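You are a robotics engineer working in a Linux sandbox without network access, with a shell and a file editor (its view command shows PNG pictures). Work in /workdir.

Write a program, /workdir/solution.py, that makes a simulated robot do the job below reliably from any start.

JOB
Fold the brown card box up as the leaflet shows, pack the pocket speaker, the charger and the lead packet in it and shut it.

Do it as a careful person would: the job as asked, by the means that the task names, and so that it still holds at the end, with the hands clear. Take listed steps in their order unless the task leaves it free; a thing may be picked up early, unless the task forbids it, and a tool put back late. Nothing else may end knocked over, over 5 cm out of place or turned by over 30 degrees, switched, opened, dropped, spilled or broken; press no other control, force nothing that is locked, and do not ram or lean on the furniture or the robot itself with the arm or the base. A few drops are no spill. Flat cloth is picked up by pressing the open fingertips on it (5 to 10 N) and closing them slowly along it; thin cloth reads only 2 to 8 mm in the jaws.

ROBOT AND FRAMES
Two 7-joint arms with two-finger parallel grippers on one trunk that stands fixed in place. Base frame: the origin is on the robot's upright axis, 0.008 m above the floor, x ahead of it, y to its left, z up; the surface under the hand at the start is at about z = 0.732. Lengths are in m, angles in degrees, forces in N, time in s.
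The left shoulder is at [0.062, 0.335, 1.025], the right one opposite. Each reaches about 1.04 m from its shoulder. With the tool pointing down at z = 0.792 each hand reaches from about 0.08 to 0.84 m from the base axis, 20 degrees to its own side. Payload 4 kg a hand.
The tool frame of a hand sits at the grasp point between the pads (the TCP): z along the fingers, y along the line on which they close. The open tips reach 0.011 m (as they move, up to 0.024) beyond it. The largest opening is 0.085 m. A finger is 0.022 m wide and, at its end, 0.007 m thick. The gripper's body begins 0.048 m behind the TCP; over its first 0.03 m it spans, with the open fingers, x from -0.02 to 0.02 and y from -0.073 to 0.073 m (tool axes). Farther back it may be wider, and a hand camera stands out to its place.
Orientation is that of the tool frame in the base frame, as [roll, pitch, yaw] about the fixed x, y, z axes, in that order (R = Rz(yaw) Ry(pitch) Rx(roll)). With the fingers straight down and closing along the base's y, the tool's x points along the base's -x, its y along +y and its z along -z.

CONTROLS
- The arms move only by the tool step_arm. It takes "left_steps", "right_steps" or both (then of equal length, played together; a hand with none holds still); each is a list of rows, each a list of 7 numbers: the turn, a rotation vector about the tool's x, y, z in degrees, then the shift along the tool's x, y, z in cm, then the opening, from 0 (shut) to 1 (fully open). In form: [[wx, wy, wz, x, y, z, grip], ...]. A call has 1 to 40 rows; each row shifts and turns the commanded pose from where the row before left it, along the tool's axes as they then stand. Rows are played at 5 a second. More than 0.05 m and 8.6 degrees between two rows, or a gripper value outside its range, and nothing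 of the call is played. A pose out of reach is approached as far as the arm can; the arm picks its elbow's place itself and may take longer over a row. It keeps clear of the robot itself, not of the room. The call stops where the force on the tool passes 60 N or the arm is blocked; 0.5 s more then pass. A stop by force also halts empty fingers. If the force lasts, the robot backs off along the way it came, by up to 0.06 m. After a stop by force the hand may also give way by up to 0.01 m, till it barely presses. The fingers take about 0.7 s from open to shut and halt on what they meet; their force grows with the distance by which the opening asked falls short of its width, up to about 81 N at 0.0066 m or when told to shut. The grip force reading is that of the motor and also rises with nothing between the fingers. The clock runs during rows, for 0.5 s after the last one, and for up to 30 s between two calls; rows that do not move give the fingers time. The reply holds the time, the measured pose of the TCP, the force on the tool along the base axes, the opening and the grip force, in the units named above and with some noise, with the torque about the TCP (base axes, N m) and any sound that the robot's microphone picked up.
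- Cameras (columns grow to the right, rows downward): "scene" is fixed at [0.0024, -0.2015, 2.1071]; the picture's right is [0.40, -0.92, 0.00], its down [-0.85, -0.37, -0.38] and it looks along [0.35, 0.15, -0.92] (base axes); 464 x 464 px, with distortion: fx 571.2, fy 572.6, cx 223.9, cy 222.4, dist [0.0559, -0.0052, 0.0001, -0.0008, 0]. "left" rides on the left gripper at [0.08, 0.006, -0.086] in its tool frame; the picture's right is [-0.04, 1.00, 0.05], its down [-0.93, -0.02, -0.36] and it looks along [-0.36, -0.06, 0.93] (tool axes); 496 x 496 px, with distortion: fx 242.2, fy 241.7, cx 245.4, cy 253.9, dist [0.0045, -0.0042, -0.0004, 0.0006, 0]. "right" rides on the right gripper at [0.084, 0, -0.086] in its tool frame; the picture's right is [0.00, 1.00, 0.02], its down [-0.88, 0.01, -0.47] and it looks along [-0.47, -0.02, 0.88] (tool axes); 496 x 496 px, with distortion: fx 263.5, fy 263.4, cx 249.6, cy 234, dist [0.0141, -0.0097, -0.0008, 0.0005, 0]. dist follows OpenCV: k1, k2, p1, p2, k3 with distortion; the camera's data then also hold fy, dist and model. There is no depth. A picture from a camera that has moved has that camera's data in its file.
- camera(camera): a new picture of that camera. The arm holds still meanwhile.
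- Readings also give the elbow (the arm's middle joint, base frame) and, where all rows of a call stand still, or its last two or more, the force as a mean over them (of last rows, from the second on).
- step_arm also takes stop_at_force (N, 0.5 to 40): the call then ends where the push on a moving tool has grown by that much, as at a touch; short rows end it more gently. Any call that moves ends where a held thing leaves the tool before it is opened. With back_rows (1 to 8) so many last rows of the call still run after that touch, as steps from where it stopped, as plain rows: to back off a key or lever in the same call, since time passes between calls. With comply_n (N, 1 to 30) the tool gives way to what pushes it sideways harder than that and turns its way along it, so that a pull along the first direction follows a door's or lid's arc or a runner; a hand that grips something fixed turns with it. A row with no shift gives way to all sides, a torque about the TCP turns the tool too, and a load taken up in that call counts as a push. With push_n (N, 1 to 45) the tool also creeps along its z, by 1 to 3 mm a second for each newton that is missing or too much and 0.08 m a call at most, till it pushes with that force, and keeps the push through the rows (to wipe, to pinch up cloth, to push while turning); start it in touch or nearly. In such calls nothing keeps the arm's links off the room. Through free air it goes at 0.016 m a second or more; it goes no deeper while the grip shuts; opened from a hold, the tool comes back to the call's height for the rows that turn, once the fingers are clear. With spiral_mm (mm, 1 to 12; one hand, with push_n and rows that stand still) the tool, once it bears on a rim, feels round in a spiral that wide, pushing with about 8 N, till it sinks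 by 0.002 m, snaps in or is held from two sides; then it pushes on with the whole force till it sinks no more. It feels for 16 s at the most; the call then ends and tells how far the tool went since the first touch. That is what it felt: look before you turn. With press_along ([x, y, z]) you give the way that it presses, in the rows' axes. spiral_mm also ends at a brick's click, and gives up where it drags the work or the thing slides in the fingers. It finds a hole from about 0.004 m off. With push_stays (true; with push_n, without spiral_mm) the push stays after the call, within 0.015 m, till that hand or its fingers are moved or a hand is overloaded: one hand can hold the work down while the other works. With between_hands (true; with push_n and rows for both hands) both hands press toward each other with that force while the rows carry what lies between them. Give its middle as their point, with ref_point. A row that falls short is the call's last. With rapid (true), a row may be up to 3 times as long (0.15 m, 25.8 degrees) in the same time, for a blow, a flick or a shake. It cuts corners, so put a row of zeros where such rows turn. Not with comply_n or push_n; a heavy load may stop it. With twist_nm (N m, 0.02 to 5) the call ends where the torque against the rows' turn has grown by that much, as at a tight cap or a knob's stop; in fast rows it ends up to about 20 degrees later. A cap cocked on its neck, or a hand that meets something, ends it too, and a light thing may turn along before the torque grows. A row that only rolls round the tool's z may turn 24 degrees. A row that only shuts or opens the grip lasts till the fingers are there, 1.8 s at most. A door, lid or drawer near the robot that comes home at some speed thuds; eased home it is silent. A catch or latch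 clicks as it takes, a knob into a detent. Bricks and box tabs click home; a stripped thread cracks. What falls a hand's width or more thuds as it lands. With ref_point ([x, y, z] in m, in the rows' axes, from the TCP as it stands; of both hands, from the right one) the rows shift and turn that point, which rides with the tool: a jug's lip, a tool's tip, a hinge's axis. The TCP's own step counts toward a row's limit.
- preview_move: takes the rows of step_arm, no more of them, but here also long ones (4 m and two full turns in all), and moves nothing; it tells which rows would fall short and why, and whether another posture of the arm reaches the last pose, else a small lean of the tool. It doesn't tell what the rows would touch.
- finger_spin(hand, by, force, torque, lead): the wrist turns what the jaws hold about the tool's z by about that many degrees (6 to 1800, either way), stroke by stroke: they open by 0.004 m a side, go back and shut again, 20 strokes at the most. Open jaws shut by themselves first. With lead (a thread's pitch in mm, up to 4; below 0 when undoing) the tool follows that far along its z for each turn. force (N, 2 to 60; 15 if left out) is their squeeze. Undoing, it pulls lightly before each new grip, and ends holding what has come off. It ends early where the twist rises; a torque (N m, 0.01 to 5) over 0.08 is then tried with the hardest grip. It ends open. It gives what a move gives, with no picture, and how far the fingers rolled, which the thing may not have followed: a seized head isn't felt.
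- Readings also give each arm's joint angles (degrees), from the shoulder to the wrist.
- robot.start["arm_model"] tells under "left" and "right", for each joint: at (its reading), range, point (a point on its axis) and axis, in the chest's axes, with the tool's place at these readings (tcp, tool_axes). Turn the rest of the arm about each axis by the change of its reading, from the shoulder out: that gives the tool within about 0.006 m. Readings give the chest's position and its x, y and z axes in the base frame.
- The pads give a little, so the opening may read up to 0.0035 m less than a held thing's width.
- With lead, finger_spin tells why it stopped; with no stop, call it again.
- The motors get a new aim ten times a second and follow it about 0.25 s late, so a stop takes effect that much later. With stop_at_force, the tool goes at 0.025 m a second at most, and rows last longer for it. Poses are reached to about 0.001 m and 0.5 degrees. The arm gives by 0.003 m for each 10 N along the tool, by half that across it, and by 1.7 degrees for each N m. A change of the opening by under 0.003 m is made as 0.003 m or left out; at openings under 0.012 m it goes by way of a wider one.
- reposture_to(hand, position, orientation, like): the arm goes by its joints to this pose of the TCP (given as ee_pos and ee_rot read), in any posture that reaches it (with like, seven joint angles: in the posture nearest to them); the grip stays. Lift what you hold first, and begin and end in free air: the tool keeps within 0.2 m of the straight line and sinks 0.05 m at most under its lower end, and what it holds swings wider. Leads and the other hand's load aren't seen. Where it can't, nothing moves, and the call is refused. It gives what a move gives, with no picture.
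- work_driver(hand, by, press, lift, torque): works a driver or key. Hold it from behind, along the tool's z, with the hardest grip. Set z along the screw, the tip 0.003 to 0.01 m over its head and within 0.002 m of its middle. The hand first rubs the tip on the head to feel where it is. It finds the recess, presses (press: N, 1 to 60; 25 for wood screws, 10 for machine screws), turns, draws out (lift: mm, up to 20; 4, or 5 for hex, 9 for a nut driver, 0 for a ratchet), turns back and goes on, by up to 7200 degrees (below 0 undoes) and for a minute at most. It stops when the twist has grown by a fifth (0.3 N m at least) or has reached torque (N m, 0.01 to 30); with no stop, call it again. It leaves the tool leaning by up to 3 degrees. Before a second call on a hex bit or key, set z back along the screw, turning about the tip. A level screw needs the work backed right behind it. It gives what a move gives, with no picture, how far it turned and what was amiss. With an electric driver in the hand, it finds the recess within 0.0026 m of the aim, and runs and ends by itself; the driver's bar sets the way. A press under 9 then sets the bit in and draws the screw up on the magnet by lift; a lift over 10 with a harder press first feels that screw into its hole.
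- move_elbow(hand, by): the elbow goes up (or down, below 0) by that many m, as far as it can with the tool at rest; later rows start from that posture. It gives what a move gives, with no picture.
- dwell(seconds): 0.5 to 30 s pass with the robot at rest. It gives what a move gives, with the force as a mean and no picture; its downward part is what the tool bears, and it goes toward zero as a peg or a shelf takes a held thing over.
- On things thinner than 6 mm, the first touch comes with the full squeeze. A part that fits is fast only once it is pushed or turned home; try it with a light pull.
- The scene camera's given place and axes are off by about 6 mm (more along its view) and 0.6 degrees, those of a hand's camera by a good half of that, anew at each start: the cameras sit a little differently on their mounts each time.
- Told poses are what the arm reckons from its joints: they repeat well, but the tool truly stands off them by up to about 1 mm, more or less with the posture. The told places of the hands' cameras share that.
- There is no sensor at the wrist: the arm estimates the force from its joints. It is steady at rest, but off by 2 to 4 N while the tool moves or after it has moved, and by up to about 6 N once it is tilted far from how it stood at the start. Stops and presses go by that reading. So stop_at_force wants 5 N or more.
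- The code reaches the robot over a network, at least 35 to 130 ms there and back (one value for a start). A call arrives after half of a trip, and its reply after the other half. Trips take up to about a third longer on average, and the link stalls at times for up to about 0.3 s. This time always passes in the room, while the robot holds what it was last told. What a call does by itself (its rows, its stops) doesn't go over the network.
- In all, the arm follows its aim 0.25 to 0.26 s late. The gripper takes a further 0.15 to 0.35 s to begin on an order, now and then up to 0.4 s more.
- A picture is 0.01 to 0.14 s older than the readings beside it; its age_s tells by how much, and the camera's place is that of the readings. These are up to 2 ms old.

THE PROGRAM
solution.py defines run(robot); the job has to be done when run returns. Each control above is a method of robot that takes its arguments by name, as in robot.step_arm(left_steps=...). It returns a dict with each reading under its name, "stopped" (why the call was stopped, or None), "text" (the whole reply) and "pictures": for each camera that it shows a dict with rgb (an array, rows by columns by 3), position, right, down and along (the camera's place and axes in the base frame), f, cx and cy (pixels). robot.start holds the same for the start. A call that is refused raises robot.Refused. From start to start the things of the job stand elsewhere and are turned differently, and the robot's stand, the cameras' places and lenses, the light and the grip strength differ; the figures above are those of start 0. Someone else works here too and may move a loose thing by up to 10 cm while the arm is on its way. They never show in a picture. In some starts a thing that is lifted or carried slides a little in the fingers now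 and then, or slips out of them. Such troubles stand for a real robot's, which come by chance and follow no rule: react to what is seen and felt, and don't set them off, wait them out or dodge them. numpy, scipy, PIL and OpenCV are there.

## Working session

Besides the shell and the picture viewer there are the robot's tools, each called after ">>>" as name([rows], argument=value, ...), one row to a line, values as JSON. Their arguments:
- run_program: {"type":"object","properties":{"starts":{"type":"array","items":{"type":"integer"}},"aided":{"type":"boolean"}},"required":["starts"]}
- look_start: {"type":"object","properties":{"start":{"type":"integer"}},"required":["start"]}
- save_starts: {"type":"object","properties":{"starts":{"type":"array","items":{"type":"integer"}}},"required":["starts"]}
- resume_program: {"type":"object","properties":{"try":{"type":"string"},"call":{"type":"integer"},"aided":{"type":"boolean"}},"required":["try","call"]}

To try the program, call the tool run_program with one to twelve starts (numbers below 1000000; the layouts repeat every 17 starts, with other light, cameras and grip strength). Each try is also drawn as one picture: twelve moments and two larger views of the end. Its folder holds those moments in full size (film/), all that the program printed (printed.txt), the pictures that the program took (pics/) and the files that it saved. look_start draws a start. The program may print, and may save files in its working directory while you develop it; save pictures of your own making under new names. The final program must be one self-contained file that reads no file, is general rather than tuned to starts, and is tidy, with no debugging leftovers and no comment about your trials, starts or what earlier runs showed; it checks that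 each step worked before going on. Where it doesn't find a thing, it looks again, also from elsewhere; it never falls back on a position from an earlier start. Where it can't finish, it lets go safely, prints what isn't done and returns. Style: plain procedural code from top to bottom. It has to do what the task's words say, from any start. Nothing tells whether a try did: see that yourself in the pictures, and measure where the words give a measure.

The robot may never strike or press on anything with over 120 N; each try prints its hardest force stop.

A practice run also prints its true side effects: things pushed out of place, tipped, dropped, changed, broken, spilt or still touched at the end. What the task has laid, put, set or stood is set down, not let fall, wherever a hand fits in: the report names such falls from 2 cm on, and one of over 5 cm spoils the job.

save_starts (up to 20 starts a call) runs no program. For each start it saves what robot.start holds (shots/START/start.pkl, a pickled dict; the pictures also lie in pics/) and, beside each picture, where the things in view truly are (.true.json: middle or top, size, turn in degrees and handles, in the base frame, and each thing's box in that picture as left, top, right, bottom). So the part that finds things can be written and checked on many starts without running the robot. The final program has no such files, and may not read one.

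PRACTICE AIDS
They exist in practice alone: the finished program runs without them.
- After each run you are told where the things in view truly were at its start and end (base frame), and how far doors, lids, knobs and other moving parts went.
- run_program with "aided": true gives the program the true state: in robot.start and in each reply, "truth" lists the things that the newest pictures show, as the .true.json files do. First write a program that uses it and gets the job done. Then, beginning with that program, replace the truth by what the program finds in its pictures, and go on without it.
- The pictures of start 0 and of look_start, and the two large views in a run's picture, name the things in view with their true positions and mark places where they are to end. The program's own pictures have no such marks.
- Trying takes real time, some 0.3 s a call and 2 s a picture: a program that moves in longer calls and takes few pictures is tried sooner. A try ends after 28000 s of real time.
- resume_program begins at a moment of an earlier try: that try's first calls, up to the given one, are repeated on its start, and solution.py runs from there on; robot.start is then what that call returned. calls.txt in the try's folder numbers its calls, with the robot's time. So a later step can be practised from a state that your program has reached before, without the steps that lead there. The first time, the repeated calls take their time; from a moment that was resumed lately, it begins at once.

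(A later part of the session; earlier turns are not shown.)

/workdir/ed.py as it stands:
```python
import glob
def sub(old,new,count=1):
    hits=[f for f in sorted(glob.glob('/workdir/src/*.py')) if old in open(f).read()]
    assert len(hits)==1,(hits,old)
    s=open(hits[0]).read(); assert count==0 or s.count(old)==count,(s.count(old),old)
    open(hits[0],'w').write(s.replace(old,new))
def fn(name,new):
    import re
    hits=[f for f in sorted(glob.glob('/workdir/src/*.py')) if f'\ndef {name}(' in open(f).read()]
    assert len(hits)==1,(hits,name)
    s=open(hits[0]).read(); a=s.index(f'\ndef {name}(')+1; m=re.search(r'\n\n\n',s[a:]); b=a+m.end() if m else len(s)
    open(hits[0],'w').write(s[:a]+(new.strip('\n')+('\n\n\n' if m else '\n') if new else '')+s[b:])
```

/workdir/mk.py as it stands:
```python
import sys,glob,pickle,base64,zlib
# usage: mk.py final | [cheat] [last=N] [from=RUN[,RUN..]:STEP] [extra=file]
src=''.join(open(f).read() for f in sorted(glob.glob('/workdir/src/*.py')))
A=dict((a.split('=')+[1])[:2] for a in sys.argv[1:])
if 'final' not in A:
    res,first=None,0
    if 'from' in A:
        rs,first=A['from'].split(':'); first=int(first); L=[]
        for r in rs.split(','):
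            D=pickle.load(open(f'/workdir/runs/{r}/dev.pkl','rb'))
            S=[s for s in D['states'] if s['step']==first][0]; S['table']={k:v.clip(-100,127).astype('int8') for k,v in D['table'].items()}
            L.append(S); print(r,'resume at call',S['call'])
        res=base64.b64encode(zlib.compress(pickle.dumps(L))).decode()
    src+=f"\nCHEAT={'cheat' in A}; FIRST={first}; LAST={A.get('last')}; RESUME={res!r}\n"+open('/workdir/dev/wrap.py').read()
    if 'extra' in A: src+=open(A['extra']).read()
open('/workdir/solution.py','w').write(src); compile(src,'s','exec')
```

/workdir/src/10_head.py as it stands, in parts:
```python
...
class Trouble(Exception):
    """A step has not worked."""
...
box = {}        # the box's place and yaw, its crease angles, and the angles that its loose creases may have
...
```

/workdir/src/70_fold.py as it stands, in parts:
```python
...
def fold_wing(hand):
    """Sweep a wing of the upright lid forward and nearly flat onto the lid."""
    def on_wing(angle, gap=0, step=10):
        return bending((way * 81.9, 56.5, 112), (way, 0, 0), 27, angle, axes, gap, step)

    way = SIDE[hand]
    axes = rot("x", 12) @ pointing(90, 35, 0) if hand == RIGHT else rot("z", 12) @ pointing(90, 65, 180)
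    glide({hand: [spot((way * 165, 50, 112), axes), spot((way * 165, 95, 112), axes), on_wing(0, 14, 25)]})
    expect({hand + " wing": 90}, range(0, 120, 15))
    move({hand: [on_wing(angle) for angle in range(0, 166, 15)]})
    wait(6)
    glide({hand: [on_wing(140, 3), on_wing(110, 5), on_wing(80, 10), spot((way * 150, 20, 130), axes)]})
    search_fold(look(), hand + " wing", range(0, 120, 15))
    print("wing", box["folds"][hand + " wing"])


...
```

```bash
cd /workdir && cat > tmp/e.py <<'EOF'
from ed import *
sub('''    print("wing", box["folds"][hand + " wing"])
''','''    if box["folds"][hand + " wing"] < 50:
        raise Trouble(f"the {hand} wing is not folded")
''')
EOF
PYTHONPATH=. python3 tmp/e.py; cat src/60_things.py src/40_table.py; python3 mk.py
```

```text
# ---------------------------------------------------------------- handling the things

def seek(name):
    """Look for a thing all over the table, from several places if need be."""
    raise_hands(300)
    for shift in (50, -40, 0, 100):
        found = find_things(overview(shift), MAP_MIDDLE, 600)
        things.update(found)
        if name in found:
            return
    raise Trouble(f"the {name} is not to be found")


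def hover_over(name):
    """Bring a hand just over a thing, as its camera shows it from there. Gives the hand."""
    for _ in range(6):
        if name not in things:
            seek(name)
        hand = LEFT if things[name]["at"][1] > box["at"][1] / 2 else RIGHT
        axes = plan_grip(name, hand)
        raise_hands(CLEAR)
        glide({OTHER[hand]: [at_rest(OTHER[hand])]})
        for height in (150, 55):
            before = things[name]
            views = look_from({hand: above(before["at"], height, axes, OPEN)})
            del things[name]
            things.update(find_things(views, before["at"], 170))
            if name not in things or np.linalg.norm(things[name]["at"] - before["at"]) > 20:
                break
            axes = plan_grip(name, hand)
        else:
            return hand
    raise Trouble(f"the {name} can't be made out")


def pick_up(name):
    """Take a thing by its ends, gently, and lift it a little. Gives the hand."""
    hand = hover_over(name)
    place, axes = things[name]["at"], plan_grip(name, hand)
    width = min(things[name]["length"] + 13, OPEN)
    glide({hand: [above(place, 45, axes, width), above(place, 32, axes, width, 6)]})
    if move({hand: [above(place, GRIP_HEIGHT, axes, width, 5)]}, touch=10):
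        raise Trouble(f"the fingers don't get round the {name}")
    width = things[name]["length"] + 6
    while reading[hand + "_grasp_force"] < SQUEEZE[name]:
        width -= 1.3
        if width < things[name]["length"] - 15:
            raise Trouble(f"the {name} is not between the fingers")
        # The jaws make no change under 3 mm, so each small step goes by way of a wider opening.
        move({hand: [above(place, GRIP_HEIGHT, axes, wider) for wider in (min(width + 7, OPEN),) * 3 + (width,) * 4]})
    del things[name]
    carry(hand, name, [above(place, 38, axes, width, 12)])
    return hand


def carry(hand, name, path):
    held = opening(hand)
    glide({hand: path}, holding=True)
    if reading[hand + "_grasp_force"] < SQUEEZE[name] / 3 or opening(hand) < held - 4:
        raise Trouble(f"the {name} has slipped out")


def set_down(hand, name, place, floor):
    """Lower the held thing till it rests at a height over the table, release it and rise."""
    axes, width = aim[hand][1:]
    move({hand: [above(place, GRIP_HEIGHT + floor, axes, width, 5)]}, touch=9)
    height = fingertips(hand)[2]
    if height > GRIP_HEIGHT + floor + 12:
        glide({hand: [above(place, CARRY_HEIGHT, axes, width, 12)]})
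        return False
    width = opening(hand) + 8
    glide({hand: [above(place, height, axes, width)] * 4 + [above(place, 100, axes, width, 15)]})
    return True


def park(name, hand, taken):
    """Set the held thing down on a free place of the table."""
    place = plan_parking(aim[hand][0][:2], hand, taken)
    carry(hand, name, [above(place, fingertips(hand)[2], *aim[hand][1:], 25)])
    if not set_down(hand, name, place, 0):
        raise Trouble(f"the {name} can't be set down")
    things.update(find_things(look([hand]), place, 100))


def clear_away(route):
    """Find the things and move aside those that lie where the box and the fingers will come.

    Tells whether there was anything to do.
    """
    for name in THINGS:
        if name not in things:
            seek(name)
            return True
    taken = np.minimum(swept(BLANK, route) - 8, swept(FINGER_ROOM, route[-1:]))
    in_the_way = [name for name, thing in things.items()
                  if taken[tuple(map_cells(thing["at"]).astype(int))] < thing["length"] / 2 + 12]
    for name in sorted(in_the_way, key=lambda name: -np.linalg.norm(things[name]["at"] - box["at"][:2])):
        park(name, pick_up(name), taken)
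    return bool(in_the_way)


def is_packed(name, views):
    """Whether one of the pictures shows a thing at its place in the box."""
    x, y, _ = SLOTS[name]
    points = to_base(np.mgrid[x - 10:x + 11:4, y - 14:y + 15:4, 22:23].reshape(3, 1, -1).T)
    return any(np.mean(pixels(view["card"], project(view, points), 1) > 0.5) < 0.5 for view in views)


def pack(name):
    """Put a thing at its place in the box."""
    if is_packed(name, inspect_box()):
        return
    hand = pick_up(name)
    axes, width = aim[hand][1:]
    x, y, _ = fingertips(hand)
    beside = 180 if x > 130 else -180
    path = [above(to_base((beside, y, 0)), 38, axes, width, 25)] * int(abs(x) < 130 and y > 60)
    path += [above(to_base((beside, 0, 0)), 38, axes, width, 25)] * int(abs(x) > 180 or y > 60)
    path.append(above((path[-1] if path else aim[hand])[0], CARRY_HEIGHT, axes, width, 15))
    place = to_base((*SLOTS[name][:2], 0))
    camera = wrap(box["yaw"] + SLOTS[name][2], np.clip(azimuth(hand, axes), -30, 30), 180)
    carry(hand, name, path + [above(place, height, pointing(camera), width, 25) for height in (CARRY_HEIGHT,) * 2 + (48,)])
    if bare_share([hand]) > MOVED or not set_down(hand, name, place, CARD):
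        carry(hand, name, [above(to_base((190 * SIDE[hand], 0, 0)), CARRY_HEIGHT, *aim[hand][1:], 25)])
        park(name, hand, swept(FINGER_ROOM, [box_pose()]))
        raise Trouble(f"the {name} does not go in")
    if not (is_packed(name, inspect_box()) or is_packed(name, look_at_box((-60, 0)))):
        raise Trouble(f"the {name} is not in the box")


# ---------------------------------------------------------------- finding the things and the free table

def classify_blob(top, foot, rgb, grid):
    """Which of the things a blob is, if any: its name, middle, width, length and heading."""
    red, blue, light = hues(rgb)
    rim = ndimage.binary_dilation(top, iterations=3) & ~ndimage.binary_dilation(top)
    points = grid[top][:, :2]
    radii = np.linalg.norm(grid[top & ~ndimage.binary_erosion(top)][:, :2] - points.mean(axis=0), axis=1)
    yellow = np.mean(blue[top] < -0.35)
    cell = np.linalg.norm(grid[0, 1] - grid[0, 0])
    if 13 < radii.mean() < 28 and radii.std() < 0.06 * radii.mean() and yellow < 0.05 and np.median(red[rim]) < -0.2:
        grille = ndimage.binary_dilation(top, iterations=3) & (red > np.median(red[rim]) / 2)
        across = 2 * np.sqrt(grille.sum() / np.pi) * cell / 0.78
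        return {"name": SPEAKER, "at": points.mean(axis=0), "width": across, "length": across, "heading": None}
    if foot.sum() < 100:
        return None
    middle, sides, heading = cv2.minAreaRect(grid[foot][:, :2].astype(np.float32))
    width, length = sorted(sides)
    thing = {"at": vec(*middle), "width": width, "length": length, "heading": heading + 90 * (sides[0] < sides[1])}
    if not 24 < width < 46 or foot.sum() * cell ** 2 < 0.8 * width * length:
        return None
    if yellow > 0.1 and 48 < length < 74:
        return dict(thing, name=PACKET)
    if yellow < 0.03 and 1.12 * width < length < 56 and np.median(light[top]) > np.median(light[rim]):
        return dict(thing, name=CHARGER)
    return None


def things_in(view, middle, reach):
    """The things that a picture shows whole within reach of a point."""
    beside_box = ~ndimage.binary_dilation(box_mask(view, box["folds"]), iterations=3)
    odd = (view["card"] == 0) | (view["card"] > 0) & beside_box
    grid = ground(middle, reach, 1.5, THING_HEIGHT)
    places = project(view, grid)
    tops = pixels(odd.astype(np.float32), places, 1) > 0.5
    tops = cv2.morphologyEx(tops.astype(np.uint8), cv2.MORPH_OPEN, np.ones((3, 3)))
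    feet = pixels(odd.astype(np.float32), project(view, ground(middle, reach, 1.5, CARD))) > 0.5
    rgb = pixels(view["rgb"], places)
    labels, _ = ndimage.label(tops)
    found = []
    for label, window in enumerate(ndimage.find_objects(labels), 1):
        if not all(14 < part.stop - part.start < 70 for part in window):
            continue
        window = tuple(slice(max(part.start - 5, 0), part.stop + 5) for part in window)
        top = ndimage.binary_opening(ndimage.binary_fill_holes(labels[window] == label), iterations=3)
        foot = ndimage.binary_fill_holes(top & feet[window])
        thing = top.any() and classify_blob(top, foot, rgb[window], grid[window])
        if thing:
            eye = camera_place(view) - vec(*thing["at"], box["at"][2])
            found.append(dict(thing, slant=np.linalg.norm(eye) ** 2 / eye[2]))
    return found


def find_things(views, middle, reach):
    """Each thing as the nearest and steepest picture shows it."""
    found = {}
    for thing in sorted((thing for view in views for thing in things_in(view, middle, reach)),
                        key=lambda thing: thing["slant"]):
        if all(np.linalg.norm(thing["at"] - other["at"]) > 25 for other in found.values()):
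            found.setdefault(thing["name"], thing)
    return found


def signed_distance(mask):
    """How far each cell of the table's map lies outside a mask."""
    return (ndimage.distance_transform_edt(~mask) - ndimage.distance_transform_edt(mask)) * MAP_STEP


def map_cells(points):
    return (np.asarray(points)[..., :2] - MAP_MIDDLE + MAP_REACH) / MAP_STEP


def room(kind, points):
    """How far points lie inside the table's edges ("edge") or off what stands on and behind it ("tall")."""
    cells = map_cells(points)
    values = ndimage.map_coordinates(table[kind], cells.reshape(-1, 2).T, order=1, mode="nearest")
    return values.reshape(cells.shape[:-1])


def placed(points, poses):
    """Points of the box frame's floor, in the base frame, for each of an array of the box's poses."""
    x, y = np.array(points, float).T
    at_x, at_y, yaw = np.moveaxis(np.asarray(poses, float)[..., None], -2, 0)
    return np.stack([at_x + x * cos(yaw) - y * sin(yaw), at_y + x * sin(yaw) + y * cos(yaw)], axis=-1)


def swept(outline, poses):
    """How far each cell of the table's map lies off all that an outline covers at the poses."""
    mask = np.zeros((2 * MAP_REACH // MAP_STEP + 1,) * 2, np.uint8)
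    for corners in map_cells(placed(outline, poses)):
        cv2.fillPoly(mask, [np.round(corners[:, ::-1] * 16).astype(np.int32)], 1, shift=4)
    return signed_distance(mask > 0)


def map_table(views):
    """Map the table's edges, which are long lines with green on both sides, and whatever is tall."""
    grid = ground(MAP_MIDDLE, MAP_REACH, MAP_STEP)
    green, detail = np.zeros(grid.shape[:2], bool), np.ones(grid.shape[:2])
    for view in views:
        places = project(view, grid)
        light = np.log(view["rgb"] + 10)
        contrast = np.abs(cv2.GaussianBlur(light, (0, 0), 1) - cv2.GaussianBlur(light, (0, 0), 2.5)).max(axis=2)
        detail = np.minimum(detail, ndimage.maximum_filter(pixels(contrast + view["fingers"], places, 1), 2))
        green |= pixels(view["card"], places) < -0.5
    amid_green = ndimage.binary_erosion(ndimage.binary_dilation(green, iterations=2), iterations=6)
    lines = np.clip(detail / 0.025 - 1, 0, 1) * amid_green
    offsets = grid[..., :2] - to_base(BLANK_MIDDLE)[:2]
    bins = np.arange(60, 800, MAP_STEP)
    inside, facing = [], 180
    for turn, spread in ((0, 30), (-90, 2), (90, 2)):
        best = (0, 0, 0)
        for angle in facing + turn + np.arange(-spread, spread + 0.1, 0.5):
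            sums = np.histogram(offsets[lines > 0] @ (cos(angle), sin(angle)), bins, weights=lines[lines > 0])[0]
            sums = sums - ndimage.median_filter(sums, 15)
            best = max(best, (sums.max() * MAP_STEP, angle, bins[sums.argmax()]))
        length, angle, distance = best
        if not turn:
            angle, distance = (angle, distance) if length > 250 else (180, 150)
            facing = angle
        if not turn or length > 150:
            inside.append(distance - offsets @ (cos(angle), sin(angle)))
    table["edge"] = np.min(inside, axis=0)
    tall = ~green & (inside[0] > 20) & (swept(BLANK, [box_pose()]) > 8)
    table["tall"] = signed_distance(ndimage.binary_opening(tall, np.ones((70 // MAP_STEP,) * 2)))


# ---------------------------------------------------------------- planning

def lack(have, want):
    """The square of what is missing at the worst of the points along the last axis."""
    return np.maximum(want - have, 0).max(axis=-1) ** 2


def reach_left(hand, places, height):
    """How much farther a wrist could go than to a height over each of the places."""
    flat = np.linalg.norm(places - SHOULDER[hand][:2], axis=-1)
    return WRIST_REACH - np.hypot(flat, box["at"][2] + height - SHOULDER[hand][2])


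def plan_work_pose():
    """The pose at which the box is best folded: front wall to the robot, in reach, with room around it."""
    poses = np.mgrid[425:640:10, -250:330:10, -114:-65:4].reshape(3, -1).T.astype(float)
    cost = (((poses - (480, 0, -90)) / (50, 120, 10)) ** 2).sum(axis=1)
    cost += lack(room("tall", placed(HAND_ROOM, poses)), 35) / 40
    cost += lack(room("edge", placed([(-90, -58), (90, -58), (-140, 0), (140, 0)], poses)), 75) / 150
    cost += lack(reach_left(LEFT, placed([(-112, 222)], poses), 365), 0) / 10
    cost += lack(reach_left(RIGHT, placed([(35, 57)], poses), 520), 0) / 10
    return poses[cost.argmin()]


def plan_route(goal):
    """Poses along which the blank slides to where it has room to turn, turns, and slides to the goal."""
    start = box_pose()
    first, last = placed([BLANK_MIDDLE[:2]], [start, goal])[:, 0]
    turn = wrap(goal[2] - start[2])
    vias = np.vstack([first, last, np.mgrid[380:700:20, -300:360:20].reshape(2, -1).T])[:, None]
    before, turning, after = (np.clip(np.linspace(0, 3, 61) - leg, 0, 1) for leg in range(3))
    middles = first + (vias - first) * before[:, None] + (last - vias) * after[:, None]
    length = np.linalg.norm(vias - first, axis=2)[:, 0] + np.linalg.norm(vias - last, axis=2)[:, 0]
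    best = (np.inf, None)
    for way in [turn] + [turn - 360 * np.sign(turn)] * int(abs(turn) > 150):
        yaws = np.broadcast_to(start[2] + way * turning, middles.shape[:2])
        routes = np.dstack([middles + np.dstack([sin(yaws), -cos(yaws)]) * BLANK_MIDDLE[1], yaws])
        notches = placed([(-NOTCH[0], NOTCH[1]), NOTCH], routes)
        cost = lack(room("tall", placed(BLANK, routes)), 45) / 10 + lack(room("tall", notches), 90) / 10
        cost += lack(room("edge", notches), 25) / 20 + lack(room("edge", middles[:, :, None]), 110) / 50
        cost += lack(notches[..., 0], 280) / 20
        for hand in HANDS:
            own = np.where((SIDE[hand] * sin(yaws) < 0.1)[..., None], notches[:, :, 1], notches[:, :, 0])
            cost += lack(reach_left(hand, own[:, :, None], WRIST_HEIGHT + 70), 0) / 5
        cost = cost.mean(axis=1) + length / 50 + abs(way) / 30
        best = min(best, (cost.min(), routes[cost.argmin()]), key=lambda choice: choice[0])
    return best[1][np.append(True, np.abs(np.diff(best[1], axis=0)).max(axis=1) > 0.01)]


def plan_parking(near, hand, taken):
    """The nearest free place for a thing, off the cells that the work takes."""
    grid = ground(MAP_MIDDLE, MAP_REACH, MAP_STEP)[..., :2]
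    cost = np.linalg.norm(grid - near, axis=2)
    needs = [(taken, 65, 3), (table["tall"], 120, 0.1), (table["edge"], 80, 0.3), (grid[..., 0], 320, 1),
             (reach_left(hand, grid, WRIST_HEIGHT + 130), 30, 1)]
    needs += [(np.linalg.norm(grid - thing["at"], axis=2), 120, 0.2) for thing in things.values()]
    for have, want, weight in needs:
        cost += lack(have[..., None], want) * weight
    return grid[np.unravel_index(cost.argmin(), cost.shape)]


def plan_grip(name, hand):
    """The tool axes that take a thing by its ends with room for the fingers and the camera."""
    thing = things[name]
    cameras = np.arange(0, 360, 15) if thing["heading"] is None else thing["heading"] + vec(-90, 90)
    cameras = wrap(cameras, 25 * SIDE[hand])
    poses = np.array([(*thing["at"], camera) for camera in cameras])
    bearing = np.degrees(np.arctan2(*(thing["at"] - SHOULDER[hand][:2])[::-1]))
    cost = np.abs(cameras - azimuth(hand, aim[hand][1])) + 1e4 * (np.abs(cameras - bearing) > 160)
    cost += lack(room("tall", placed([(95, 0), (0, -73), (0, 73)], poses)), 30)
    cost += lack(placed([(95, 0)], poses)[..., 0], 220)
    fingers = placed([(0, way * (thing["length"] / 2 + 12)) for way in (-1, 1)], poses)
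    for other in things.keys() - {name}:
        cost += lack(np.linalg.norm(fingers - things[other]["at"], axis=2), things[other]["length"] / 2 + 25)
    return pointing(cameras[cost.argmin()])
```

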